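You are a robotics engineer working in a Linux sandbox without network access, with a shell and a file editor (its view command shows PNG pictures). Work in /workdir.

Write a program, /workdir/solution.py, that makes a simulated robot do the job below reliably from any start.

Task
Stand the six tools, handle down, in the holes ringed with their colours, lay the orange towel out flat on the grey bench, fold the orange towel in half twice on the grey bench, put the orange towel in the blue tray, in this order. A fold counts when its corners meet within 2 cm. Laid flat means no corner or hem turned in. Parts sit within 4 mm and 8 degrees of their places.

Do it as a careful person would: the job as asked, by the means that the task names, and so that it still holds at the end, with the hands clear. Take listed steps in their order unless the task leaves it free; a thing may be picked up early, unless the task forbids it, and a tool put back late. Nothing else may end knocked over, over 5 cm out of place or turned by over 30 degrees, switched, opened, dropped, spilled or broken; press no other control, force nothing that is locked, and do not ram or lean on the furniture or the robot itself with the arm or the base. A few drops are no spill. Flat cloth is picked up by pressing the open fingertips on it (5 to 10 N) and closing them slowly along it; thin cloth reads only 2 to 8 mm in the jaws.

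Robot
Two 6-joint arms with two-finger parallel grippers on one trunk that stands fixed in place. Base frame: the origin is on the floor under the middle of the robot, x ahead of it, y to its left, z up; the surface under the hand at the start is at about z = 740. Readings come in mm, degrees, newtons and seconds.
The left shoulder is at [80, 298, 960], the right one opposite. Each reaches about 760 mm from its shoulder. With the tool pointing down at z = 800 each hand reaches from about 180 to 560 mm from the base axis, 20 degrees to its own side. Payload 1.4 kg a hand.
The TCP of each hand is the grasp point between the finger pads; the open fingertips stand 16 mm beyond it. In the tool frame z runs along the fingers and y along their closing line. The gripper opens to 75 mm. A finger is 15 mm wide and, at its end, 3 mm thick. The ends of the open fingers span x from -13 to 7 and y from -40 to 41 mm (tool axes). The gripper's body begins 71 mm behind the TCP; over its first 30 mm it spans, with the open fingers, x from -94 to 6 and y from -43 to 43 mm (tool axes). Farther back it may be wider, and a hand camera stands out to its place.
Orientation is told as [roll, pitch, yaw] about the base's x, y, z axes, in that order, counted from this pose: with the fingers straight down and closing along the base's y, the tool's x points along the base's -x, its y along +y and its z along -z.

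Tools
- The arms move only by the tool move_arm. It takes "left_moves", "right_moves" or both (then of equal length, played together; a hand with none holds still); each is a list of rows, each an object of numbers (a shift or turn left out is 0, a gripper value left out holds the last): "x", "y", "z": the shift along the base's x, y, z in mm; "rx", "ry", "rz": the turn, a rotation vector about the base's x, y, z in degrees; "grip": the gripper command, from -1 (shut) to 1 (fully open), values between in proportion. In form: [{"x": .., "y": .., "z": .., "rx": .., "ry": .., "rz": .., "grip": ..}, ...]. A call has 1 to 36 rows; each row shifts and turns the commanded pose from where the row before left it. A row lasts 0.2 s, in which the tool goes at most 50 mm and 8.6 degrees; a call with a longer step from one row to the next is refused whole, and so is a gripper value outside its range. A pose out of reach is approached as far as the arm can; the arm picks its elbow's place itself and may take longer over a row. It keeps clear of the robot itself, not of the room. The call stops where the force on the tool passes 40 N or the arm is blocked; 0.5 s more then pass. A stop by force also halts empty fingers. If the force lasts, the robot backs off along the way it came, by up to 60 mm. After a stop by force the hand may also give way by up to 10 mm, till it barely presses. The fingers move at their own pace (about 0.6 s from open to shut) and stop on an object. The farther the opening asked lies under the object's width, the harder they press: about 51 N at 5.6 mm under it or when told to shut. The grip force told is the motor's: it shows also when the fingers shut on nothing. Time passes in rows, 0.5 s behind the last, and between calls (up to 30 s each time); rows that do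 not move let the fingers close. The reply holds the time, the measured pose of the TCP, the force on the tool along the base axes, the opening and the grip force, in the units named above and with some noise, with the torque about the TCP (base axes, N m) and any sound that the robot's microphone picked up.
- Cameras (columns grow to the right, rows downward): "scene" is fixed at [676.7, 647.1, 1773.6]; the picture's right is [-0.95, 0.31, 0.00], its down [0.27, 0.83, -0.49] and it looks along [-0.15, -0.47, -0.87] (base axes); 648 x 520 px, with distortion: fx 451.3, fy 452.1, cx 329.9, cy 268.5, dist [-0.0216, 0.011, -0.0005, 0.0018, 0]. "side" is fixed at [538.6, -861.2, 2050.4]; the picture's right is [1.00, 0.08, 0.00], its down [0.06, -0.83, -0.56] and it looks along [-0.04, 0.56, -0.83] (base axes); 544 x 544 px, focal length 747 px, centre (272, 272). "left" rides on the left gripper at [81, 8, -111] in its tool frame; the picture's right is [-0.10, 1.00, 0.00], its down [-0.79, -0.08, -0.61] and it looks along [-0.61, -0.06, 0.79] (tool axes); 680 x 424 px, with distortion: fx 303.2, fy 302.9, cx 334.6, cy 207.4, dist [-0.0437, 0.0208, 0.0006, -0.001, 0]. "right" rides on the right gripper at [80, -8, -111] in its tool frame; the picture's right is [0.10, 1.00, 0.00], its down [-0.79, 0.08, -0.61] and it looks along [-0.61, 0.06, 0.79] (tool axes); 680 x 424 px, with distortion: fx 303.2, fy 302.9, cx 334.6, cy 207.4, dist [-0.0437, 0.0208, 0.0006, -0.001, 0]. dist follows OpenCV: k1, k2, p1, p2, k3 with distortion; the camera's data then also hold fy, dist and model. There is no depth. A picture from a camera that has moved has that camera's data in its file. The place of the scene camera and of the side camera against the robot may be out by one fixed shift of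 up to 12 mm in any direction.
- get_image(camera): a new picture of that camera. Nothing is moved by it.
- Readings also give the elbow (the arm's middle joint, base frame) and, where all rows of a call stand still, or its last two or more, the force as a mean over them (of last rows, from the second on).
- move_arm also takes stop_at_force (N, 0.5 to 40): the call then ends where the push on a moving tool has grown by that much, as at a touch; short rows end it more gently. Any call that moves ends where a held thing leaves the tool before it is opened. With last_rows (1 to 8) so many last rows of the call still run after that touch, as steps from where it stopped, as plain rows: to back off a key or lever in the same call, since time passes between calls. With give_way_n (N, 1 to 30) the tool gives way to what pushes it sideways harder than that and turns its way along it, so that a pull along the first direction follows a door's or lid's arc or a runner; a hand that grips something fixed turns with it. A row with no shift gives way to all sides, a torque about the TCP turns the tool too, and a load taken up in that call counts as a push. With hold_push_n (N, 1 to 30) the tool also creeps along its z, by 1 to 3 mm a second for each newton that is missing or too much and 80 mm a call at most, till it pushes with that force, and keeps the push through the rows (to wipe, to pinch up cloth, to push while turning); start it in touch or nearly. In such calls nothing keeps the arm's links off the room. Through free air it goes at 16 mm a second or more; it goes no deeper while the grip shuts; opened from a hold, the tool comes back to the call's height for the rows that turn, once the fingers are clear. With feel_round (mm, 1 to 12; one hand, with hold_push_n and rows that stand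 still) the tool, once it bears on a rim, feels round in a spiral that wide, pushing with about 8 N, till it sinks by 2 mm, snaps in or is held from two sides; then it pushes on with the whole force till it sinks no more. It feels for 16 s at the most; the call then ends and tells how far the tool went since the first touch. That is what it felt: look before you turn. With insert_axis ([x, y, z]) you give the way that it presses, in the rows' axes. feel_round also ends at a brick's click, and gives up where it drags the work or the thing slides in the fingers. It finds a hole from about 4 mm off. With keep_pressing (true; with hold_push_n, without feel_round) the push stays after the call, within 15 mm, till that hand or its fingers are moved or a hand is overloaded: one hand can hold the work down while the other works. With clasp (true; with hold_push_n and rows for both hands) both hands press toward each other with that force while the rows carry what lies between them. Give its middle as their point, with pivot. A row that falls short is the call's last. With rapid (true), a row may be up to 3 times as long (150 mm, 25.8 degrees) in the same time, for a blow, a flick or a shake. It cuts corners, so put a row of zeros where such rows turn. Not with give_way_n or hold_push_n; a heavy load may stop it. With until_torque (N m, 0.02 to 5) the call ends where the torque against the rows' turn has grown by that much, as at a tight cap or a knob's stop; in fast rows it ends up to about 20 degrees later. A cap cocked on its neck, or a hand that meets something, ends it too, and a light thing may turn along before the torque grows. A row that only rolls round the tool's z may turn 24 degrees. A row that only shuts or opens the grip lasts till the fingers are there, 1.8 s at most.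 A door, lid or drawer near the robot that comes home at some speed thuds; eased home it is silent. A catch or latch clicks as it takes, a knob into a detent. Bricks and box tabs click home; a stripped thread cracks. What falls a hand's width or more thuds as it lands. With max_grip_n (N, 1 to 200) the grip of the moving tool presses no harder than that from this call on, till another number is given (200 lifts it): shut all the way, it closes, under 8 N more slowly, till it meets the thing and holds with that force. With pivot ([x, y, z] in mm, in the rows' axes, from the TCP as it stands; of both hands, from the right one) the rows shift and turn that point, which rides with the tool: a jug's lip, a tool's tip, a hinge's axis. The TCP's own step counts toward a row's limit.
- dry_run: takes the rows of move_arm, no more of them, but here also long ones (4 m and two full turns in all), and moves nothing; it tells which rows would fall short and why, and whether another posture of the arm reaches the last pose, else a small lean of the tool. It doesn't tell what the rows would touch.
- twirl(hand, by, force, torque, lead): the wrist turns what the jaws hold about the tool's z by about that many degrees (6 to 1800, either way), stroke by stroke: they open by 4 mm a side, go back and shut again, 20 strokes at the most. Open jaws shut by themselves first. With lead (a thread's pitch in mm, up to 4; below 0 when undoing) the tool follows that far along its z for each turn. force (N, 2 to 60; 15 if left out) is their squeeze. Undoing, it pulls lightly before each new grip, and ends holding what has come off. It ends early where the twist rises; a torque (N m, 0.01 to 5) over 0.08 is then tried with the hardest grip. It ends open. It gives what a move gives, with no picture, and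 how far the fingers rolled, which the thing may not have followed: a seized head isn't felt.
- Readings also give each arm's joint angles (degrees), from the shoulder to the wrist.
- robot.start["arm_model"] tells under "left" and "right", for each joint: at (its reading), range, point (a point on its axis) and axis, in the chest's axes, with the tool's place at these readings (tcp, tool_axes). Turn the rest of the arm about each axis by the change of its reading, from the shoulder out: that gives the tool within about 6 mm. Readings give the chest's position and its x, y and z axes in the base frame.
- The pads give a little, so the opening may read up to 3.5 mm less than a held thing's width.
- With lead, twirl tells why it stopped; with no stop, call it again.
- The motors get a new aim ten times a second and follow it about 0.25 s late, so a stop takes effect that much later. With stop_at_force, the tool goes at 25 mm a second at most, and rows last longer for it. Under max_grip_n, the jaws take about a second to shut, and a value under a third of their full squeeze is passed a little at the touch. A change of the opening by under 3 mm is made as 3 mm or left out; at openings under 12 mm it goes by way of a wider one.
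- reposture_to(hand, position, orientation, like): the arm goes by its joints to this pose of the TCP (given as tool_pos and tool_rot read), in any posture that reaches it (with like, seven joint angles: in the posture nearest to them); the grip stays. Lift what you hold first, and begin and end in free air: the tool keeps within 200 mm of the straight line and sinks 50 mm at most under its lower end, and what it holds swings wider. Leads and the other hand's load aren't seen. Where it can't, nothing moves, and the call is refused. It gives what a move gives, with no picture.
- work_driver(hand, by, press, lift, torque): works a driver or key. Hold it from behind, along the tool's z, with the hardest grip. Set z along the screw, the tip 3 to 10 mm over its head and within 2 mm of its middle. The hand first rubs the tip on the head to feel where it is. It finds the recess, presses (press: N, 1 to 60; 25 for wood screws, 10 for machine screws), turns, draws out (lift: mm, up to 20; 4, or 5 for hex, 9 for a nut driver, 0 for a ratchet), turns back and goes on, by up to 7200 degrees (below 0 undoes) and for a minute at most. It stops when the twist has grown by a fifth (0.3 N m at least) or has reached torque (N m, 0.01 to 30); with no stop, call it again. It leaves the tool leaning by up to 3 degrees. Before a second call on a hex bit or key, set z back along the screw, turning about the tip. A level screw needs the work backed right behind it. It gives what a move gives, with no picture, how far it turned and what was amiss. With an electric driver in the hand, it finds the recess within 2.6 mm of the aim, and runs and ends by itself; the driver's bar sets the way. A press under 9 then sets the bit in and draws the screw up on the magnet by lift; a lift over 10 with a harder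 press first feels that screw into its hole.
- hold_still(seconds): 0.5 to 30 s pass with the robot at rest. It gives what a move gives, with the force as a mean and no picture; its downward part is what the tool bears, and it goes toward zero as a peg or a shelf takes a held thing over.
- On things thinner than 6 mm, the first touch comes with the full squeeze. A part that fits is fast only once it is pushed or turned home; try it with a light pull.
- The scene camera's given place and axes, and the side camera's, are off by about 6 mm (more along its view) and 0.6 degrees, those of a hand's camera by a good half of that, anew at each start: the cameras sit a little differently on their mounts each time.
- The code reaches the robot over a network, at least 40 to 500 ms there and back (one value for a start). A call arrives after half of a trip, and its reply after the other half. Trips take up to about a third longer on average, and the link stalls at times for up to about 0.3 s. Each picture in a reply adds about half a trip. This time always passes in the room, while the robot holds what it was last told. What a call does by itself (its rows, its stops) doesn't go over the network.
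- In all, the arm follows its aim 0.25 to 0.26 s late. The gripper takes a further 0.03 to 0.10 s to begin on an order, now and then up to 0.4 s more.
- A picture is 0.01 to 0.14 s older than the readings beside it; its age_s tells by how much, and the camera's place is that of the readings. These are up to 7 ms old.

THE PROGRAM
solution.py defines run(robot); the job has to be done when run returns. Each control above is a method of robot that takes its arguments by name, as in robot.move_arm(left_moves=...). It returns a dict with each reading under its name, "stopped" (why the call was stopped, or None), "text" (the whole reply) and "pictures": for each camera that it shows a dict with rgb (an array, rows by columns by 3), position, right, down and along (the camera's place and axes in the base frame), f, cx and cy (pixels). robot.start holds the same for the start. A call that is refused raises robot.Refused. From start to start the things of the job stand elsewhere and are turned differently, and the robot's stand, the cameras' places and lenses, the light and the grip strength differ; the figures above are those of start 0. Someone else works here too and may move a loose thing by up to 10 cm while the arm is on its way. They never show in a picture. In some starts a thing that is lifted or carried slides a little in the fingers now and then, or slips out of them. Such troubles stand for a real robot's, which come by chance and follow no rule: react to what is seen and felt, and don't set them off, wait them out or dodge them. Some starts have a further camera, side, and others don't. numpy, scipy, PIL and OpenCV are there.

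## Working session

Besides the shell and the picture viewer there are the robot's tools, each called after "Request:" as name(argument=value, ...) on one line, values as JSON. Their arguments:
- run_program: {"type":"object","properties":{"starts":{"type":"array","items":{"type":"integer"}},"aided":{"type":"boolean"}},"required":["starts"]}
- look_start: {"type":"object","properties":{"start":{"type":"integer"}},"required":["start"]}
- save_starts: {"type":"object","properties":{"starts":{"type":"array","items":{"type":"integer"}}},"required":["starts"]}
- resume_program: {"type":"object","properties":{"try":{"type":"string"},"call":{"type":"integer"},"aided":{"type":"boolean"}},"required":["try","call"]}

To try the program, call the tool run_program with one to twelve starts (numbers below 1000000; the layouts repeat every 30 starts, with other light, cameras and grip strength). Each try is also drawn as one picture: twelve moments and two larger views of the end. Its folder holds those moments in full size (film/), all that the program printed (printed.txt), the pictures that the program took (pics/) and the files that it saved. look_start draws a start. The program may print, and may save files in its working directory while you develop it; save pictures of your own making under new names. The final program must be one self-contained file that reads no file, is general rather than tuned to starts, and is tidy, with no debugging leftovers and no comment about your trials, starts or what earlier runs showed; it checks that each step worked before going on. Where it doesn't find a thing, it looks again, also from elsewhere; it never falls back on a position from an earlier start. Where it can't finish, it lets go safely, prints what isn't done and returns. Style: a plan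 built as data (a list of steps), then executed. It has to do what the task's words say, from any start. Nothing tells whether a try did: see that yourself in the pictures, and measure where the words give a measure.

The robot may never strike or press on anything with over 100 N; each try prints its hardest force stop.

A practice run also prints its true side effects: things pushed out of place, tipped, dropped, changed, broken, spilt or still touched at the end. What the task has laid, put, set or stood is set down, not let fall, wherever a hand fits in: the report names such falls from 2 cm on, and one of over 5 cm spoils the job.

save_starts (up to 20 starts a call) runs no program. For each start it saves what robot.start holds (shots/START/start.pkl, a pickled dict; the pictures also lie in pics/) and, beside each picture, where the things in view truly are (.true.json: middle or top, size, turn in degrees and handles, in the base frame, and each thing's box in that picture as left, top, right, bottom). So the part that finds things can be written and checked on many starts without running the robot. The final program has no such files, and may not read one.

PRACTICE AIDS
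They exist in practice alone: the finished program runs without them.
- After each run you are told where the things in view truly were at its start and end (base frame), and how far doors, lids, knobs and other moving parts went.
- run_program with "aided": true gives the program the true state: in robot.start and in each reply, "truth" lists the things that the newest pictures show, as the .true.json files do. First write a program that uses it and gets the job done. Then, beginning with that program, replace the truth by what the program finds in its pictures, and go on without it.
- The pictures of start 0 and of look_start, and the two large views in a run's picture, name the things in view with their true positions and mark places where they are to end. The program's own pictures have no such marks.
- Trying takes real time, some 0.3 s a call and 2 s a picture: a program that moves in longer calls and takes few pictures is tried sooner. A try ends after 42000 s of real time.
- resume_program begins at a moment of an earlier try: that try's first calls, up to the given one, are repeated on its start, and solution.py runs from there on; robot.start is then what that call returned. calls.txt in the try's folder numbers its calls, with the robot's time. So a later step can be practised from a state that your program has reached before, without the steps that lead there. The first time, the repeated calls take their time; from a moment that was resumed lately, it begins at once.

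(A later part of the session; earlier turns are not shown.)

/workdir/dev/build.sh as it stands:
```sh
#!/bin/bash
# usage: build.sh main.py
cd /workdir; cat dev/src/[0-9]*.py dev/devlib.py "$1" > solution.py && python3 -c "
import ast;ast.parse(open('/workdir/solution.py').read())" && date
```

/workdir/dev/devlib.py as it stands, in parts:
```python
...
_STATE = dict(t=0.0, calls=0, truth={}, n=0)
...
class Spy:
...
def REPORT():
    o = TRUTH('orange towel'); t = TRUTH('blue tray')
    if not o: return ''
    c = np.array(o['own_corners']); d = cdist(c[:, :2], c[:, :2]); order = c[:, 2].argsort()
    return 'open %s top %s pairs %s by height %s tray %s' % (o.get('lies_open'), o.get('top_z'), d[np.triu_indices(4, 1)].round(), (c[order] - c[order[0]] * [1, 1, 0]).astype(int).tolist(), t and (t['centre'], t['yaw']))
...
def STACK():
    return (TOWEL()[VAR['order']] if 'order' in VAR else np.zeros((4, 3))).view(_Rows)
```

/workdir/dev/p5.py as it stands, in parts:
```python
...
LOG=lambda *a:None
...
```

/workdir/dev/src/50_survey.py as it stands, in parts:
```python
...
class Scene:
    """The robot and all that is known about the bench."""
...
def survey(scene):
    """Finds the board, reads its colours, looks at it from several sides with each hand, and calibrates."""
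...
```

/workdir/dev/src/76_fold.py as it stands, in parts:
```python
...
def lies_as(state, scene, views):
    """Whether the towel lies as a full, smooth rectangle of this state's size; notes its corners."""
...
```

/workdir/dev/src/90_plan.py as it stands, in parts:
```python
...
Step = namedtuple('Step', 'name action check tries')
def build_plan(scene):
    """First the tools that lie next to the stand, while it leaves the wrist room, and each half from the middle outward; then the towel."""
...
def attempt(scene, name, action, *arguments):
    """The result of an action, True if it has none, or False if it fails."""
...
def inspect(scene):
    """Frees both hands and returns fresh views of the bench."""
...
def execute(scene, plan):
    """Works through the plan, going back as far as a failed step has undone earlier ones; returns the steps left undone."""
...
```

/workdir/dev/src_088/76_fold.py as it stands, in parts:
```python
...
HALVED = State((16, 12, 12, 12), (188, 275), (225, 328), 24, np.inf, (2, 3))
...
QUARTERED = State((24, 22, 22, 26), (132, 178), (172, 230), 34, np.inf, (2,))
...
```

```bash
cd /workdir; for d in runs/088_* runs/087_*; do echo $d $(grep -E "#[0-9]+ DONE (lay|fold|turn|put)" $d/log.txt | awk '{printf "%d:%s ", $1, $4}' | cut -c1-250); done; echo; for d in runs/086_*; do echo $d $(grep -E "#[0-9]+ (NOT )?DONE " $d/log.txt | awk '{printf "%d:%s ", $1, ($3=="NOT"? "!" $5 : $4)}' | cut -c1-420); done
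```

```text
runs/088_start270 317:lay 374:fold 572:turn 624:fold 842:put
runs/088_start271 287:lay 341:fold 538:turn 586:fold 799:put
runs/088_start272 303:lay 364:fold 549:turn 606:fold 826:put
runs/088_start273 288:lay 350:fold 582:turn 637:fold 862:put
runs/088_start275 777:lay 830:fold 912:turn 962:fold
runs/088_start276 267:lay 324:fold 505:turn 557:fold 776:put
runs/088_start277 380:lay 448:fold 648:turn 709:fold 949:put
runs/088_start278 300:lay 358:fold 537:turn 589:fold 818:put
runs/088_start279 870:lay 931:fold 1019:turn 1073:fold
runs/088_start281 575:lay 637:fold 818:turn 874:fold 1106:put
runs/088_start282 291:lay 346:fold 533:turn 585:fold 785:put
runs/088_start283 328:lay 389:fold 583:turn 638:fold 898:put
runs/087_start240 373:lay 435:fold 595:lay 659:fold 842:lay 909:fold 1327:lay 1392:fold 1494:turn 1552:fold
runs/087_start241 365:lay 436:fold 471:turn 1061:lay 1130:fold 1169:turn
runs/087_start242 261:lay 317:fold 347:turn 395:fold 452:put 1018:lay 1072:fold 1227:lay 1278:fold 1311:turn 1359:fold 1416:put
runs/087_start243 268:lay 324:fold 476:lay 533:fold 564:turn 612:fold 669:put 902:lay 960:fold 1084:lay 1143:fold 1370:lay 1428:fold
runs/087_start245 373:lay 436:fold 573:lay 637:fold 796:lay 857:fold 1386:lay 1452:fold 1487:turn 1546:fold
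runs/087_start246 445:lay 507:fold 657:lay 718:fold 752:turn 809:fold 1131:lay 1191:fold
runs/087_start247 308:lay 360:fold 549:lay 602:fold 755:lay 808:fold 841:turn 892:fold 1091:lay 1145:fold 1174:turn 1226:fold 1280:put
runs/087_start248 314:lay 375:fold 661:lay 721:fold 897:lay 957:fold 990:turn 1046:fold 1340:lay 1400:fold
runs/087_start249 337:lay 398:fold 432:turn 487:fold 548:put 980:lay 1208:lay 1267:fold 1318:turn 1371:fold 1435:put
runs/087_start251 315:lay 376:fold 565:lay 623:fold 1259:lay 1321:fold 1498:lay 1559:fold
runs/087_start254 302:lay 357:fold 391:turn 442:fold 855:lay 913:fold 1124:lay 1181:fold
runs/087_start255 349:lay 403:fold 437:turn 487:fold 546:put 985:lay 1042:fold 1257:lay 1311:fold

runs/086_start210 684:lay 737:fold 768:turn 817:fold 874:!put 1716:lay 1771:!fold 1981:lay 2035:!fold 2653:lay 2707:fold 2740:turn 2789:fold 2846:put
runs/086_start212 891:lay 946:fold 976:turn 1023:fold 1081:put
runs/086_start213 885:lay 952:fold 984:!turn 1011:turn 1070:!fold 1301:lay 1370:!fold 1601:lay 1665:!fold 2153:lay 2222:fold 2257:turn 2318:!fold 2687:lay 2754:fold 2789:turn 2850:fold 2915:put
runs/086_start215 1395:lay 1459:!fold 1783:lay 1849:fold 1882:turn 1938:fold 2003:put
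runs/086_start216 526:lay 577:!fold 1246:lay 1299:!fold 1596:lay 1651:!fold 2163:!lay 2170:lay 2222:fold 2254:turn 2303:fold 2359:put
runs/086_start217 581:lay 633:fold 665:turn 712:fold 770:put
runs/086_start218 685:lay 738:!fold 1056:lay 1107:fold 1139:!turn 1162:!turn 1187:!turn 1209:!turn 1357:!lay 1403:!lay 1450:!lay 1497:!lay 1544:!lay 1590:!lay 1637:!lay 1684:!lay 1731:!lay 1778:!lay 1824:!lay 1871:!lay 1918:!lay 1964:!lay
runs/086_start220 706:lay 763:!fold 1275:lay 1332:!fold 1660:lay 1717:!fold 2532:lay 2587:fold 2620:turn 2668:fold 2725:put
runs/086_start223 581:lay 637:!fold 1054:lay 1112:!fold 1313:lay 1370:!fold 1838:lay 1896:!fold 2341:lay 2397:fold 2430:turn 2480:fold 2538:put
runs/086_start226 615:lay 670:!fold 2176:!lay 2226:!lay 2275:!lay 2325:!lay 2375:!lay 2425:!lay 2474:!lay 2524:!lay 2574:!lay 2623:!lay 2673:!lay 2723:!lay
runs/086_start227
runs/086_start228 630:lay 691:!fold 910:lay 970:!fold 1742:lay 1803:!fold 2022:lay 2083:!fold 2305:lay 2366:fold 2400:turn 2457:fold 2520:put
```

```bash
cd /workdir; cat > dev/t17.py <<'EOF'
MAIN_VAR = {}
TIME_LIMIT = 900.0
PATIENCE = (0, 1), (16.5, 16.5)
def run(robot):
    robot = Spy(robot)
    scene = Scene(robot); rig = scene.rig
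    survey(scene)
    def lenient(check, state):
        def both(scene, views):
            good = check(scene, views)
            LOG('VERDICT', check.__name__, good, scene.gaps, STACK())
            if good: return True
            if state is None: return True
            views = inspect(scene)
            return lies_as(state, scene, views) and (state is QUARTERED or max(scene.gaps.get(k, 0) for k in ('on the left of the first fold', 'on the right of the first fold')) < 24 or _STATE['t'] > 650)
        return both
    plan = [s._replace(tries=min(s.tries, 4)) for s in build_plan(scene)[6:12]]
    plan[1] = plan[1]._replace(check=lenient(lies_halved, HALVED))
    plan[4] = plan[4]._replace(check=lenient(lies_quartered, QUARTERED))
    plan[5] = plan[5]._replace(check=lenient(lies_in_tray, None), tries=1)
    while True:
        left = execute(scene, [Step('', lambda s: None, None, 1)] + plan)
        LOG('LEFT', [s.name for s in left], REPORT())
        if left or _STATE['t'] > 560: break
    attempt(scene, 'take the hands clear', clear_hands)
EOF
dev/build.sh dev/t17.py; cp -r dev/src dev/src_089; uptime
```

```text
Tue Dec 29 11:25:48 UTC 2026
 11:25:48 up 1 day, 12:02,  0 users,  load average: 0.62, 0.42, 0.26
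```

Request:
run_program(starts=[300,301,302,303,306,307,308,310,312,313,316,318], aided=true)

```text
start 300: the program ran to its end; ended at 771 s after 353 calls; force stops 0; side effects: towel tray was pushed out of place; picture: runs/089_start300/film.png
truly, at the start (base frame, mm): tool stand middle [621.0, 271.0, 772.0], turned -84.0 degrees; red mop brush middle [337.0, 241.0, 770.0], turned 6.0 degrees; blue ball stylus middle [379.0, 248.0, 770.0], turned 6.0 degrees; yellow sponge stick middle [422.0, 252.0, 770.0], turned 6.0 degrees; green rubber shaper middle [465.0, 260.0, 770.0], turned 6.0 degrees; purple liner brush middle [508.0, 261.0, 770.0], turned 6.0 degrees; black hole punch middle [550.0, 266.0, 770.0], turned 6.0 degrees; orange towel middle [507.0, 21.0, 763.0], its own corners [[436.0, 70.0, 743.0], [503.0, -39.0, 745.0], [629.0, -75.0, 748.0], [480.0, 72.0, 772.0]], 28% lying open; blue tray top [510.0, -268.0, 744.0], turned -87.0 degrees; tool board middle [486.0, 256.0, 754.0], turned -84.0 degrees; blue tray middle [510.0, -268.0, 755.0], turned -87.0 degrees
truly, at the end (base frame, mm): tool stand middle [621.0, 271.0, 772.0], turned -84.0 degrees; red mop brush middle [335.0, 240.0, 771.0], turned 27.0 degrees; blue ball stylus middle [379.0, 248.0, 770.0], turned 6.0 degrees; yellow sponge stick middle [422.0, 252.0, 770.0], turned 6.0 degrees; green rubber shaper middle [465.0, 260.0, 770.0], turned 6.0 degrees; purple liner brush middle [508.0, 262.0, 770.0], turned 6.0 degrees; black hole punch middle [550.0, 266.0, 770.0], turned 6.0 degrees; orange towel middle [520.0, -375.0, 756.0], its own corners [[423.0, -446.0, 753.0], [420.0, -445.0, 762.0], [419.0, -438.0, 767.0], [422.0, -444.0, 747.0]],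 26% lying open; grey bench top [530.0, 15.0, 740.0], turned -90.0 degrees; blue tray top [511.0, -377.0, 744.0], turned -89.0 degrees; blue tray middle [511.0, -377.0, 755.0], turned -89.0 degrees; tool board middle [486.0, 256.0, 754.0], turned -84.0 degrees
   52 s  Done: .
  179 s  Taking the towel up again: the left hand cannot get at the towel.
  310 s  Taking the towel up again: the right hand cannot get at the towel.
  527 s  Done: lay the towel flat.
  577 s  The corners on the left of the first fold are 1 mm apart.
  585 s  The corners on the right of the first fold are 8 mm apart.
  585 s  Done: fold the towel in half.
  588 s  The upper corner lies 10 mm back and -2 mm ahead.
  611 s  The upper corner lies 29 mm back and 6 mm ahead.
  617 s  Done: allow for the thickness of the second fold.
  650 s  Done: turn the towel lengthwise.
  703 s  The corners of the second fold are 12 mm apart.
  703 s  Done: fold the towel in half again.
  765 s  The corners in the tray are 8 mm apart.
  765 s  Done: put the towel in the tray.

start 301: the program ran to its end; ended at 970 s after 400 calls; force stops 0; side effects: towel tray was pushed out of place; picture: runs/089_start301/film.png
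truly, at the start (base frame, mm): tool stand middle [625.0, 211.0, 772.0], turned -99.0 degrees; red mop brush middle [343.0, 256.0, 770.0], turned -9.0 degrees; blue ball stylus middle [386.0, 251.0, 770.0], turned -9.0 degrees; yellow sponge stick middle [428.0, 244.0, 770.0], turned -9.0 degrees; green rubber shaper middle [471.0, 241.0, 770.0], turned -9.0 degrees; purple liner brush middle [513.0, 231.0, 770.0], turned -9.0 degrees; black hole punch middle [556.0, 224.0, 770.0], turned -9.0 degrees; orange towel middle [509.0, -27.0, 762.0], its own corners [[435.0, 19.0, 743.0], [503.0, -89.0, 745.0], [628.0, -125.0, 747.0], [494.0, 34.0, 764.0]], 30% lying open; grey bench top [530.0, -35.0, 740.0], turned -90.0 degrees; blue tray top [501.0, -352.0, 744.0], turned -89.0 degrees; tool board middle [491.0, 231.0, 754.0], turned -99.0 degrees
truly, at the end (base frame, mm): tool stand middle [625.0, 211.0, 772.0], turned -99.0 degrees; red mop brush middle [344.0, 256.0, 770.0], turned -10.0 degrees; blue ball stylus middle [386.0, 251.0, 770.0], turned -9.0 degrees; yellow sponge stick middle [428.0, 244.0, 770.0], turned -9.0 degrees; green rubber shaper middle [471.0, 241.0, 770.0], turned -9.0 degrees; purple liner brush middle [513.0, 231.0, 770.0], turned -9.0 degrees; black hole punch middle [556.0, 224.0, 770.0], turned -9.0 degrees; orange towel middle [481.0, -81.0, 744.0], its own corners [[293.0, -227.0, 743.0], [296.0, 59.0, 743.0], [693.0, 55.0, 748.0], [670.0, -240.0, 743.0]], 97% lying open; grey bench top [530.0, -35.0, 740.0], turned -90.0 degrees; blue tray top [502.0, -407.0, 744.0], turned -89.0 degrees; blue tray middle [502.0, -407.0, 755.0], turned -89.0 degrees; tool board middle [491.0, 231.0, 754.0], turned -99.0 degrees
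   56 s  Done: .
  199 s  Taking the towel up again: the towel is not in view.
  338 s  Taking the towel up again: the left hand cannot get at the towel.
  956 s  Could not lay the towel flat: it does not come to lie flat.
  962 s  Not yet done: lay the towel flat.

start 302: the program ran to its end; ended at 614 s after 318 calls; force stops 0; side effects: none; picture: runs/089_start302/film.png
truly, at the start (base frame, mm): tool stand middle [532.0, 247.0, 772.0], turned -93.0 degrees; red mop brush middle [247.0, 266.0, 770.0], turned -3.0 degrees; blue ball stylus middle [290.0, 266.0, 770.0], turned -3.0 degrees; yellow sponge stick middle [333.0, 262.0, 770.0], turned -3.0 degrees; green rubber shaper middle [376.0, 263.0, 770.0], turned -3.0 degrees; purple liner brush middle [419.0, 257.0, 770.0], turned -3.0 degrees; black hole punch middle [462.0, 254.0, 770.0], turned -3.0 degrees; orange towel middle [509.0, -77.0, 762.0], its own corners [[435.0, -31.0, 743.0], [503.0, -139.0, 745.0], [628.0, -175.0, 747.0], [494.0, -16.0, 764.0]], 30% lying open; grey bench top [530.0, -85.0, 740.0], turned -90.0 degrees; blue tray top [507.0, -406.0, 744.0], turned -92.0 degrees; tool board middle [396.0, 255.0, 754.0], turned -93.0 degrees
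truly, at the end (base frame, mm): tool stand middle [532.0, 247.0, 772.0], turned -93.0 degrees; red mop brush middle [247.0, 266.0, 770.0], turned -3.0 degrees; blue ball stylus middle [290.0, 266.0, 770.0], turned -3.0 degrees; yellow sponge stick middle [333.0, 262.0, 770.0], turned -3.0 degrees; green rubber shaper middle [376.0, 263.0, 770.0], turned -3.0 degrees; purple liner brush middle [419.0, 257.0, 770.0], turned -3.0 degrees; black hole punch middle [462.0, 254.0, 770.0], turned -3.0 degrees; orange towel middle [506.0, -408.0, 759.0], its own corners [[415.0, -482.0, 752.0], [413.0, -481.0, 764.0], [408.0, -474.0, 772.0], [416.0, -474.0, 747.0]], 26% lying open; grey bench top [530.0, -85.0, 740.0], turned -90.0 degrees; blue tray top [507.0, -406.0, 744.0], turned -92.0 degrees; tool board middle [396.0, 255.0, 754.0], turned -93.0 degrees; blue tray middle [507.0, -406.0, 755.0], turned -92.0 degrees
   46 s  Done: .
  259 s  Done: lay the towel flat.
  303 s  The corners on the left of the first fold are 1 mm apart.
  311 s  The corners on the right of the first fold are 20 mm apart.
  334 s  The corners on the right of the first fold are 22 mm apart.
  358 s  The corners on the right of the first fold are 15 mm apart.
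  358 s  Done: fold the towel in half.
  361 s  The upper corner lies 17 mm back and 1 mm ahead.
  383 s  The upper corner lies 16 mm back and 2 mm ahead.
  420 s  The upper corner lies 16 mm back and 3 mm ahead.
  444 s  The upper corner lies 17 mm back and -2 mm ahead.
  467 s  The upper corner lies 19 mm back and 0 mm ahead.
  473 s  Done: allow for the thickness of the second fold.
  504 s  Done: turn the towel lengthwise.
  552 s  The corners of the second fold are 12 mm apart.
  552 s  Done: fold the towel in half again.
  610 s  The corners in the tray are 12 mm apart.
  610 s  Done: put the towel in the tray.

start 303: the program ran to its end; ended at 598 s after 274 calls; force stops 0; side effects: none; picture: runs/089_start303/film.png
truly, at the start (base frame, mm): tool stand middle [526.0, 233.0, 772.0], turned -98.0 degrees; red mop brush middle [244.0, 274.0, 770.0], turned -8.0 degrees; blue ball stylus middle [287.0, 270.0, 770.0], turned -8.0 degrees; yellow sponge stick middle [329.0, 263.0, 770.0], turned -8.0 degrees; green rubber shaper middle [372.0, 261.0, 770.0], turned -8.0 degrees; purple liner brush middle [414.0, 251.0, 770.0], turned -8.0 degrees; black hole punch middle [457.0, 245.0, 770.0], turned -8.0 degrees; orange towel middle [459.0, -77.0, 762.0], its own corners [[385.0, -31.0, 743.0], [453.0, -139.0, 745.0], [578.0, -175.0, 747.0], [444.0, -16.0, 764.0]], 30% lying open; grey bench top [480.0, -85.0, 740.0], turned -90.0 degrees; blue tray top [564.0, -375.0, 744.0], turned -92.0 degrees; tool board middle [392.0, 251.0, 754.0], turned -98.0 degrees
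truly, at the end (base frame, mm): tool stand middle [526.0, 233.0, 772.0], turned -98.0 degrees; red mop brush middle [244.0, 274.0, 770.0], turned -8.0 degrees; blue ball stylus middle [287.0, 270.0, 770.0], turned -8.0 degrees; yellow sponge stick middle [329.0, 263.0, 770.0], turned -8.0 degrees; green rubber shaper middle [372.0, 261.0, 770.0], turned -8.0 degrees; purple liner brush middle [414.0, 251.0, 770.0], turned -8.0 degrees; black hole punch middle [457.0, 245.0, 770.0], turned -8.0 degrees; orange towel middle [585.0, -379.0, 757.0], its own corners [[495.0, -449.0, 752.0], [486.0, -448.0, 766.0], [477.0, -435.0, 770.0], [479.0, -441.0, 749.0]], 27% lying open; grey bench top [480.0, -85.0, 740.0], turned -90.0 degrees; blue tray top [564.0, -375.0, 744.0], turned -92.0 degrees; tool board middle [392.0, 251.0, 754.0], turned -98.0 degrees; blue tray middle [564.0, -375.0, 755.0], turned -92.0 degrees
   54 s  Done: .
  311 s  Done: lay the towel flat.
  365 s  The corners on the left of the first fold are 18 mm apart.
  373 s  The corners on the right of the first fold are 14 mm apart.
  373 s  Done: fold the towel in half.
  376 s  The upper corner lies 14 mm back and -10 mm ahead.
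  400 s  The upper corner lies 21 mm back and -4 mm ahead.
  406 s  Done: allow for the thickness of the second fold.
  439 s  Done: turn the towel lengthwise.
  498 s  The corners of the second fold are 18 mm apart.
  528 s  The corners of the second fold are 10 mm apart.
  528 s  Done: fold the towel in half again.
  592 s  The corners in the tray are 15 mm apart.
  592 s  Done: put the towel in the tray.

start 306: the program ran to its end; ended at 674 s after 344 calls; force stops 0; side effects: none; picture: runs/089_start306/film.png
truly, at the start (base frame, mm): tool stand middle [601.0, 297.0, 772.0], turned -96.0 degrees; red mop brush middle [318.0, 330.0, 770.0], turned -6.0 degrees; blue ball stylus middle [361.0, 327.0, 770.0], turned -6.0 degrees; yellow sponge stick middle [403.0, 322.0, 770.0], turned -6.0 degrees; green rubber shaper middle [447.0, 320.0, 770.0], turned -6.0 degrees; purple liner brush middle [489.0, 312.0, 770.0], turned -6.0 degrees; black hole punch middle [532.0, 307.0, 770.0], turned -6.0 degrees; orange towel middle [459.0, 23.0, 762.0], its own corners [[385.0, 69.0, 743.0], [453.0, -39.0, 745.0], [578.0, -75.0, 747.0], [444.0, 84.0, 764.0]], 30% lying open; grey bench top [480.0, 15.0, 740.0], turned -90.0 degrees; blue tray top [511.0, -317.0, 744.0], turned -91.0 degrees; tool board middle [466.0, 312.0, 754.0], turned -96.0 degrees
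truly, at the end (base frame, mm): tool stand middle [601.0, 297.0, 772.0], turned -96.0 degrees; red mop brush middle [318.0, 330.0, 770.0], turned -6.0 degrees; blue ball stylus middle [361.0, 327.0, 770.0], turned -6.0 degrees; yellow sponge stick middle [403.0, 322.0, 770.0], turned -6.0 degrees; green rubber shaper middle [447.0, 320.0, 770.0], turned -6.0 degrees; purple liner brush middle [489.0, 312.0, 770.0], turned -6.0 degrees; black hole punch middle [532.0, 307.0, 770.0], turned -6.0 degrees; orange towel middle [517.0, -312.0, 757.0], its own corners [[426.0, -384.0, 748.0], [429.0, -397.0, 767.0], [416.0, -374.0, 771.0], [420.0, -377.0, 747.0]], 27% lying open; grey bench top [480.0, 15.0, 740.0], turned -90.0 degrees; blue tray top [511.0, -317.0, 744.0], turned -91.0 degrees; tool board middle [466.0, 312.0, 754.0], turned -96.0 degrees; blue tray middle [511.0, -317.0, 755.0], turned -91.0 degrees
   47 s  Done: .
  365 s  Done: lay the towel flat.
  409 s  The corners on the left of the first fold are 6 mm apart.
  416 s  The corners on the right of the first fold are 16 mm apart.
  416 s  Done: fold the towel in half.
  419 s  The upper corner lies 17 mm back and -2 mm ahead.
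  444 s  The upper corner lies 23 mm back and -6 mm ahead.
  449 s  Done: allow for the thickness of the second fold.
  478 s  Done: turn the towel lengthwise.
  525 s  The corners of the second fold are 19 mm apart.
  553 s  The corners of the second fold are 25 mm apart.
  581 s  The corners of the second fold are 23 mm apart.
  609 s  The corners of the second fold are 21 mm apart.
  614 s  Done: fold the towel in half again.
  669 s  The corners in the tray are 25 mm apart.
  669 s  Done: put the towel in the tray.

start 307: the program ran to its end; ended at 704 s after 339 calls; force stops 0; side effects: towel tray was pushed out of place; picture: runs/089_start307/film.png
truly, at the start (base frame, mm): tool stand middle [581.0, 291.0, 772.0], turned -82.0 degrees; red mop brush middle [298.0, 252.0, 770.0], turned 8.0 degrees; blue ball stylus middle [340.0, 260.0, 770.0], turned 8.0 degrees; yellow sponge stick middle [383.0, 266.0, 770.0], turned 8.0 degrees; green rubber shaper middle [425.0, 275.0, 770.0], turned 8.0 degrees; purple liner brush middle [468.0, 278.0, 770.0], turned 8.0 degrees; black hole punch middle [511.0, 283.0, 770.0], turned 8.0 degrees; orange towel middle [459.0, -27.0, 762.0], its own corners [[385.0, 19.0, 743.0], [453.0, -89.0, 745.0], [578.0, -125.0, 747.0], [444.0, 34.0, 764.0]], 30% lying open; grey bench top [480.0, -35.0, 740.0], turned -90.0 degrees; blue tray top [352.0, -332.0, 744.0], turned -99.0 degrees; tool board middle [446.0, 272.0, 754.0], turned -82.0 degrees; blue tray middle [352.0, -332.0, 755.0], turned -99.0 degrees
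truly, at the end (base frame, mm): tool stand middle [581.0, 291.0, 772.0], turned -82.0 degrees; red mop brush middle [299.0, 252.0, 770.0], turned 6.0 degrees; blue ball stylus middle [340.0, 260.0, 770.0], turned 8.0 degrees; yellow sponge stick middle [383.0, 266.0, 770.0], turned 8.0 degrees; green rubber shaper middle [425.0, 275.0, 770.0], turned 8.0 degrees; purple liner brush middle [468.0, 278.0, 770.0], turned 8.0 degrees; black hole punch middle [511.0, 283.0, 770.0], turned 8.0 degrees; orange towel middle [407.0, -372.0, 757.0], its own corners [[314.0, -440.0, 768.0], [321.0, -451.0, 785.0], [319.0, -437.0, 787.0], [323.0, -431.0, 747.0]], 26% lying open; grey bench top [480.0, -35.0, 740.0], turned -90.0 degrees; blue tray top [404.0, -376.0, 744.0], turned -90.0 degrees; blue tray middle [404.0, -376.0, 755.0], turned -90.0 degrees; tool board middle [446.0, 272.0, 754.0], turned -82.0 degrees
   52 s  Done: .
  381 s  Done: lay the towel flat.
  433 s  The corners on the left of the first fold are 12 mm apart.
  441 s  The corners on the right of the first fold are 17 mm apart.
  487 s  The corners on the right of the first fold are 17 mm apart.
  513 s  The corners on the right of the first fold are 15 mm apart.
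  513 s  Done: fold the towel in half.
  516 s  The upper corner lies 17 mm back and 1 mm ahead.
  543 s  The upper corner lies 20 mm back and 1 mm ahead.
  549 s  Done: allow for the thickness of the second fold.
  581 s  Done: turn the towel lengthwise.
  632 s  The corners of the second fold are 17 mm apart.
  637 s  Done: fold the towel in half again.
  699 s  The corners in the tray are 19 mm apart.
  699 s  Done: put the towel in the tray.

start 308: the program ran to its end; ended at 696 s after 335 calls; force stops 0; side effects: towel tray was pushed out of place; picture: runs/089_start308/film.png
truly, at the start (base frame, mm): tool stand middle [562.0, 202.0, 772.0], turned -110.0 degrees; red mop brush middle [295.0, 302.0, 770.0], turned -20.0 degrees; blue ball stylus middle [336.0, 289.0, 770.0], turned -20.0 degrees; yellow sponge stick middle [376.0, 273.0, 770.0], turned -20.0 degrees; green rubber shaper middle [418.0, 262.0, 770.0], turned -20.0 degrees; purple liner brush middle [457.0, 244.0, 770.0], turned -20.0 degrees; black hole punch middle [497.0, 228.0, 770.0], turned -20.0 degrees; orange towel middle [508.0, -28.0, 762.0], its own corners [[435.0, 20.0, 743.0], [503.0, -89.0, 745.0], [628.0, -124.0, 747.0], [490.0, 29.0, 764.0]], 29% lying open; grey bench top [530.0, -35.0, 740.0], turned -90.0 degrees; blue tray top [479.0, -308.0, 744.0], turned -94.0 degrees; tool board middle [435.0, 248.0, 754.0], turned -110.0 degrees; blue tray middle [479.0, -308.0, 755.0], turned -94.0 degrees
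truly, at the end (base frame, mm): tool stand middle [562.0, 202.0, 772.0], turned -110.0 degrees; red mop brush middle [295.0, 302.0, 770.0], turned -20.0 degrees; blue ball stylus middle [336.0, 289.0, 770.0], turned -20.0 degrees; yellow sponge stick middle [376.0, 273.0, 770.0], turned -20.0 degrees; green rubber shaper middle [418.0, 262.0, 770.0], turned -20.0 degrees; purple liner brush middle [457.0, 244.0, 770.0], turned -20.0 degrees; black hole punch middle [497.0, 228.0, 770.0], turned -20.0 degrees; orange towel middle [492.0, -413.0, 756.0], its own corners [[411.0, -495.0, 752.0], [409.0, -489.0, 775.0], [404.0, -480.0, 775.0], [410.0, -491.0, 747.0]], 27% lying open; grey bench top [530.0, -35.0, 740.0], turned -90.0 degrees; blue tray top [480.0, -416.0, 744.0], turned -90.0 degrees; tool board middle [435.0, 248.0, 754.0], turned -110.0 degrees; blue tray middle [480.0, -416.0, 755.0], turned -90.0 degrees
   51 s  Done: .
  315 s  Done: lay the towel flat.
  364 s  The corners on the left of the first fold are 5 mm apart.
  372 s  The corners on the right of the first fold are 17 mm apart.
  399 s  The corners on the right of the first fold are 11 mm apart.
  399 s  Done: fold the towel in half.
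  402 s  The upper corner lies 14 mm back and 3 mm ahead.
  428 s  The upper corner lies 17 mm back and 2 mm ahead.
  453 s  The upper corner lies 19 mm back and 2 mm ahead.
  459 s  Done: allow for the thickness of the second fold.
  490 s  Done: turn the towel lengthwise.
  545 s  The corners of the second fold are 14 mm apart.
  545 s  Done: fold the towel in half again.
  604 s  The corners in the tray are 18 mm apart.
  633 s  The corners in the tray are 21 mm apart.
  662 s  The corners in the tray are 21 mm apart.
  690 s  The corners in the tray are 27 mm apart.
  690 s  Done: put the towel in the tray.

start 310: the program ran to its end; ended at 1131 s after 534 calls; force stops 0; side effects: none; picture: runs/089_start310/film.png
truly, at the start (base frame, mm): tool stand middle [559.0, 347.0, 772.0], turned -87.0 degrees; red mop brush middle [273.0, 335.0, 770.0], turned 3.0 degrees; blue ball stylus middle [316.0, 339.0, 770.0], turned 3.0 degrees; yellow sponge stick middle [359.0, 340.0, 770.0], turned 3.0 degrees; green rubber shaper middle [402.0, 346.0, 770.0], turned 3.0 degrees; purple liner brush middle [445.0, 344.0, 770.0], turned 3.0 degrees; black hole punch middle [488.0, 346.0, 770.0], turned 3.0 degrees; orange towel middle [459.0, 23.0, 762.0], its own corners [[385.0, 69.0, 743.0], [453.0, -39.0, 745.0], [578.0, -75.0, 747.0], [444.0, 84.0, 764.0]], 30% lying open; blue tray top [413.0, -296.0, 744.0], turned -73.0 degrees; tool board middle [423.0, 340.0, 754.0], turned -87.0 degrees; blue tray middle [413.0, -296.0, 755.0], turned -73.0 degrees
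truly, at the end (base frame, mm): tool stand middle [559.0, 347.0, 772.0], turned -87.0 degrees; red mop brush middle [273.0, 335.0, 770.0], turned 3.0 degrees; blue ball stylus middle [316.0, 339.0, 770.0], turned 3.0 degrees; yellow sponge stick middle [359.0, 340.0, 770.0], turned 3.0 degrees; green rubber shaper middle [402.0, 346.0, 770.0], turned 3.0 degrees; purple liner brush middle [445.0, 345.0, 770.0], turned 3.0 degrees; black hole punch middle [488.0, 346.0, 770.0], turned 3.0 degrees; orange towel middle [422.0, 14.0, 765.0], its own corners [[457.0, 72.0, 756.0], [407.0, 1.0, 743.0], [424.0, -5.0, 743.0], [431.0, 100.0, 744.0]], 21% lying open; grey bench top [480.0, 15.0, 740.0], turned -90.0 degrees; blue tray top [414.0, -303.0, 744.0], turned -89.0 degrees; tool board middle [423.0, 340.0, 754.0], turned -87.0 degrees; blue tray middle [414.0, -303.0, 755.0], turned -89.0 degrees
   49 s  Done: .
  288 s  Done: lay the towel flat.
  334 s  The corners on the left of the first fold are 11 mm apart.
  341 s  The corners on the right of the first fold are 20 mm apart.
  364 s  The corners on the right of the first fold are 14 mm apart.
  364 s  Done: fold the towel in half.
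  367 s  The upper corner lies 16 mm back and 2 mm ahead.
  389 s  The upper corner lies 26 mm back and 7 mm ahead.
  395 s  Done: allow for the thickness of the second fold.
  427 s  Done: turn the towel lengthwise.
  476 s  The corners of the second fold are 15 mm apart.
  476 s  Done: fold the towel in half again.
  535 s  The corners in the tray are 14 mm apart.
  535 s  Done: put the towel in the tray.
  535 s  Done: .
  734 s  Taking the towel up again: the right hand cannot get at the towel.
 1105 s  Taking the towel up again: the towel does not hang out.
 1120 s  Could not lay the towel flat: it does not come to lie flat.
 1125 s  Not yet done: lay the towel flat.

start 312: the program ran to its end; ended at 873 s after 413 calls; force stops 0; side effects: towel tray was pushed out of place; picture: runs/089_start312/film.png
truly, at the start (base frame, mm): tool stand middle [531.0, 258.0, 772.0], turned -89.0 degrees; red mop brush middle [246.0, 257.0, 770.0], turned 1.0 degrees; blue ball stylus middle [289.0, 259.0, 770.0], turned 1.0 degrees; yellow sponge stick middle [332.0, 259.0, 770.0], turned 1.0 degrees; green rubber shaper middle [375.0, 263.0, 770.0], turned 1.0 degrees; purple liner brush middle [418.0, 260.0, 770.0], turned 1.0 degrees; black hole punch middle [461.0, 260.0, 770.0], turned 1.0 degrees; orange towel middle [457.0, 21.0, 763.0], its own corners [[386.0, 70.0, 743.0], [453.0, -39.0, 745.0], [578.0, -74.0, 747.0], [430.0, 72.0, 772.0]], 28% lying open; grey bench top [480.0, 15.0, 740.0], turned -90.0 degrees; blue tray top [420.0, -250.0, 744.0], turned -85.0 degrees; tool board middle [395.0, 256.0, 754.0], turned -89.0 degrees; blue tray middle [420.0, -250.0, 755.0], turned -85.0 degrees
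truly, at the end (base frame, mm): tool stand middle [531.0, 258.0, 772.0], turned -89.0 degrees; red mop brush middle [246.0, 257.0, 770.0], turned 1.0 degrees; blue ball stylus middle [289.0, 259.0, 770.0], turned 1.0 degrees; yellow sponge stick middle [332.0, 259.0, 770.0], turned 1.0 degrees; green rubber shaper middle [375.0, 263.0, 770.0], turned 1.0 degrees; purple liner brush middle [418.0, 260.0, 770.0], turned 1.0 degrees; black hole punch middle [461.0, 260.0, 770.0], turned 1.0 degrees; orange towel middle [410.0, -361.0, 757.0], its own corners [[313.0, -427.0, 772.0], [310.0, -423.0, 747.0], [319.0, -436.0, 752.0], [312.0, -437.0, 761.0]], 27% lying open; grey bench top [480.0, 15.0, 740.0], turned -90.0 degrees; blue tray top [415.0, -366.0, 744.0], turned -91.0 degrees; blue tray middle [415.0, -366.0, 755.0], turned -91.0 degrees; tool board middle [395.0, 256.0, 754.0], turned -89.0 degrees
   50 s  Done: .
  153 s  Taking the towel up again: the towel is not in the left hand.
  449 s  Done: lay the towel flat.
  500 s  The corners on the left of the first fold are 11 mm apart.
  508 s  The corners on the right of the first fold are 17 mm apart.
  533 s  The corners on the right of the first fold are 17 mm apart.
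  555 s  The corners on the right of the first fold are 14 mm apart.
  555 s  Done: fold the towel in half.
  558 s  The upper corner lies 16 mm back and 3 mm ahead.
  584 s  The upper corner lies 16 mm back and 6 mm ahead.
  609 s  The upper corner lies 18 mm back and 5 mm ahead.
  633 s  The upper corner lies 17 mm back and 7 mm ahead.
  660 s  The upper corner lies 16 mm back and 8 mm ahead.
  666 s  Done: allow for the thickness of the second fold.
  699 s  Done: turn the towel lengthwise.
  753 s  The corners of the second fold are 22 mm apart.
  783 s  The corners of the second fold are 20 mm apart.
  810 s  The corners of the second fold are 13 mm apart.
  810 s  Done: fold the towel in half again.
  868 s  The corners in the tray are 16 mm apart.
  868 s  Done: put the towel in the tray.

start 313: the program ran to its end; ended at 650 s after 302 calls; force stops 0; side effects: towel tray was pushed out of place; picture: runs/089_start313/film.png
truly, at the start (base frame, mm): tool stand middle [560.0, 276.0, 772.0], turned -103.0 degrees; red mop brush middle [283.0, 344.0, 770.0], turned -13.0 degrees; blue ball stylus middle [325.0, 336.0, 770.0], turned -13.0 degrees; yellow sponge stick middle [367.0, 325.0, 770.0], turned -13.0 degrees; green rubber shaper middle [409.0, 318.0, 770.0], turned -13.0 degrees; purple liner brush middle [450.0, 305.0, 770.0], turned -13.0 degrees; black hole punch middle [492.0, 295.0, 770.0], turned -13.0 degrees; orange towel middle [459.0, 23.0, 762.0], its own corners [[385.0, 69.0, 743.0], [453.0, -39.0, 745.0], [578.0, -75.0, 747.0], [444.0, 84.0, 764.0]], 30% lying open; grey bench top [480.0, 15.0, 740.0], turned -90.0 degrees; blue tray top [449.0, -284.0, 744.0], turned -95.0 degrees; tool board middle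 [428.0, 307.0, 754.0], turned -103.0 degrees; blue tray middle [449.0, -284.0, 755.0], turned -95.0 degrees
truly, at the end (base frame, mm): tool stand middle [560.0, 276.0, 772.0], turned -103.0 degrees; red mop brush middle [283.0, 344.0, 770.0], turned -13.0 degrees; blue ball stylus middle [325.0, 336.0, 770.0], turned -13.0 degrees; yellow sponge stick middle [367.0, 325.0, 770.0], turned -13.0 degrees; green rubber shaper middle [409.0, 318.0, 770.0], turned -13.0 degrees; purple liner brush middle [450.0, 305.0, 770.0], turned -13.0 degrees; black hole punch middle [492.0, 295.0, 770.0], turned -13.0 degrees; orange towel middle [450.0, -332.0, 755.0], its own corners [[350.0, -399.0, 751.0], [355.0, -408.0, 765.0], [354.0, -394.0, 766.0], [350.0, -388.0, 747.0]], 28% lying open; grey bench top [480.0, 15.0, 740.0], turned -90.0 degrees; blue tray top [450.0, -337.0, 744.0], turned -89.0 degrees; tool board middle [428.0, 307.0, 754.0], turned -103.0 degrees; blue tray middle [450.0, -337.0, 755.0], turned -89.0 degrees
   56 s  Done: .
  350 s  Done: lay the towel flat.
  405 s  The corners on the left of the first fold are 3 mm apart.
  413 s  The corners on the right of the first fold are 17 mm apart.
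  419 s  Done: fold the towel in half.
  428 s  The upper corner lies 16 mm back and 7 mm ahead.
  478 s  The upper corner lies 26 mm back and 4 mm ahead.
  484 s  Done: allow for the thickness of the second fold.
  521 s  Done: turn the towel lengthwise.
  575 s  The corners of the second fold are 22 mm apart.
  580 s  Done: fold the towel in half again.
  645 s  The corners in the tray are 18 mm apart.
  645 s  Done: put the towel in the tray.

start 316: the program ran to its end; ended at 724 s after 338 calls; force stops 0; side effects: none; picture: runs/089_start316/film.png
truly, at the start (base frame, mm): tool stand middle [635.0, 263.0, 772.0], turned -92.0 degrees; red mop brush middle [349.0, 273.0, 770.0], turned -2.0 degrees; blue ball stylus middle [392.0, 274.0, 770.0], turned -2.0 degrees; yellow sponge stick middle [435.0, 272.0, 770.0], turned -2.0 degrees; green rubber shaper middle [478.0, 274.0, 770.0], turned -2.0 degrees; purple liner brush middle [521.0, 269.0, 770.0], turned -2.0 degrees; black hole punch middle [564.0, 268.0, 770.0], turned -2.0 degrees; orange towel middle [558.0, 22.0, 762.0], its own corners [[485.0, 70.0, 743.0], [553.0, -39.0, 745.0], [678.0, -74.0, 747.0], [540.0, 80.0, 763.0]], 29% lying open; grey bench top [580.0, 15.0, 740.0], turned -90.0 degrees; blue tray top [421.0, -303.0, 744.0], turned -88.0 degrees; blue tray middle [421.0, -303.0, 755.0], turned -88.0 degrees; tool board middle [499.0, 267.0, 754.0], turned -92.0 degrees
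truly, at the end (base frame, mm): tool stand middle [635.0, 263.0, 772.0], turned -92.0 degrees; red mop brush middle [349.0, 273.0, 770.0], turned -2.0 degrees; blue ball stylus middle [392.0, 274.0, 770.0], turned -2.0 degrees; yellow sponge stick middle [435.0, 272.0, 770.0], turned -2.0 degrees; green rubber shaper middle [478.0, 274.0, 770.0], turned -2.0 degrees; purple liner brush middle [521.0, 269.0, 770.0], turned -2.0 degrees; black hole punch middle [564.0, 268.0, 770.0], turned -2.0 degrees; orange towel middle [425.0, -353.0, 756.0], its own corners [[325.0, -416.0, 751.0], [326.0, -424.0, 763.0], [324.0, -411.0, 766.0], [324.0, -408.0, 747.0]], 27% lying open; grey bench top [580.0, 15.0, 740.0], turned -90.0 degrees; blue tray top [421.0, -353.0, 744.0], turned -90.0 degrees; blue tray middle [421.0, -353.0, 755.0], turned -90.0 degrees; tool board middle [499.0, 267.0, 754.0], turned -92.0 degrees
   52 s  Done: .
  394 s  Done: lay the towel flat.
  444 s  The corners on the left of the first fold are 1 mm apart.
  452 s  The corners on the right of the first fold are 18 mm apart.
  480 s  The corners on the right of the first fold are 13 mm apart.
  480 s  Done: fold the towel in half.
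  483 s  The upper corner lies 16 mm back and -3 mm ahead.
  508 s  The upper corner lies 19 mm back and -0 mm ahead.
  531 s  The upper corner lies 19 mm back and -0 mm ahead.
  537 s  Done: allow for the thickness of the second fold.
  569 s  Done: turn the towel lengthwise.
  624 s  The corners of the second fold are 18 mm apart.
  651 s  The corners of the second fold are 20 mm apart.
  657 s  Done: fold the towel in half again.
  719 s  The corners in the tray are 17 mm apart.
  719 s  Done: put the towel in the tray.

start 318: the program ran to its end; ended at 1170 s after 606 calls; force stops 0; side effects: none; picture: runs/089_start318/film.png
truly, at the start (base frame, mm): tool stand middle [572.0, 222.0, 772.0], turned -97.0 degrees; red mop brush middle [288.0, 257.0, 770.0], turned -7.0 degrees; blue ball stylus middle [331.0, 254.0, 770.0], turned -7.0 degrees; yellow sponge stick middle [374.0, 248.0, 770.0], turned -7.0 degrees; green rubber shaper middle [417.0, 247.0, 770.0], turned -7.0 degrees; purple liner brush middle [459.0, 238.0, 770.0], turned -7.0 degrees; black hole punch middle [502.0, 233.0, 770.0], turned -7.0 degrees; orange towel middle [509.0, -27.0, 762.0], its own corners [[435.0, 19.0, 743.0], [503.0, -89.0, 745.0], [628.0, -125.0, 747.0], [494.0, 34.0, 764.0]], 30% lying open; grey bench top [530.0, -35.0, 740.0], turned -90.0 degrees; blue tray top [564.0, -353.0, 744.0], turned -82.0 degrees; tool board middle [437.0, 238.0, 754.0], turned -97.0 degrees
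truly, at the end (base frame, mm): tool stand middle [572.0, 222.0, 772.0], turned -97.0 degrees; red mop brush middle [288.0, 257.0, 770.0], turned -7.0 degrees; blue ball stylus middle [333.0, 258.0, 770.0], turned -9.0 degrees; yellow sponge stick middle [399.0, 229.0, 771.0], turned -177.0 degrees; green rubber shaper middle [418.0, 247.0, 770.0], turned -6.0 degrees; purple liner brush middle [459.0, 238.0, 770.0], turned -7.0 degrees; black hole punch middle [502.0, 233.0, 770.0], turned -7.0 degrees; orange towel middle [565.0, -397.0, 757.0], its own corners [[467.0, -458.0, 747.0], [466.0, -451.0, 773.0], [464.0, -470.0, 756.0], [469.0, -462.0, 752.0]], 26% lying open; grey bench top [530.0, -35.0, 740.0], turned -90.0 degrees; blue tray top [564.0, -401.0, 744.0], turned -89.0 degrees; tool board middle [437.0, 238.0, 754.0], turned -97.0 degrees; blue tray middle [564.0, -401.0, 755.0], turned -89.0 degrees
   47 s  Done: .
  304 s  Done: lay the towel flat.
  351 s  The corners on the left of the first fold are 8 mm apart.
  358 s  The corners on the right of the first fold are 15 mm apart.
  358 s  Done: fold the towel in half.
  361 s  The upper corner lies 15 mm back and -6 mm ahead.
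  384 s  The upper corner lies 21 mm back and 2 mm ahead.
  390 s  Done: allow for the thickness of the second fold.
  422 s  Done: turn the towel lengthwise.
  472 s  The corners of the second fold are 14 mm apart.
  472 s  Done: fold the towel in half again.
  528 s  The corners in the tray are 8 mm apart.
  528 s  Done: put the towel in the tray.
  528 s  Done: .
  864 s  Done: lay the towel flat.
  911 s  The corners on the left of the first fold are 5 mm apart.
  919 s  The corners on the right of the first fold are 13 mm apart.
  919 s  Done: fold the towel in half.
  922 s  The upper corner lies 14 mm back and 1 mm ahead.
  946 s  The upper corner lies 12 mm back and 1 mm ahead.
  972 s  The upper corner lies 11 mm back and 3 mm ahead.
  996 s  The upper corner lies 12 mm back and 4 mm ahead.
 1023 s  The upper corner lies 11 mm back and 5 mm ahead.
 1028 s  Done: allow for the thickness of the second fold.
 1061 s  Done: turn the towel lengthwise.
 1107 s  The corners of the second fold are 14 mm apart.
 1107 s  Done: fold the towel in half again.
 1165 s  The corners in the tray are 14 mm apart.
 1165 s  Done: put the towel in the tray.
```

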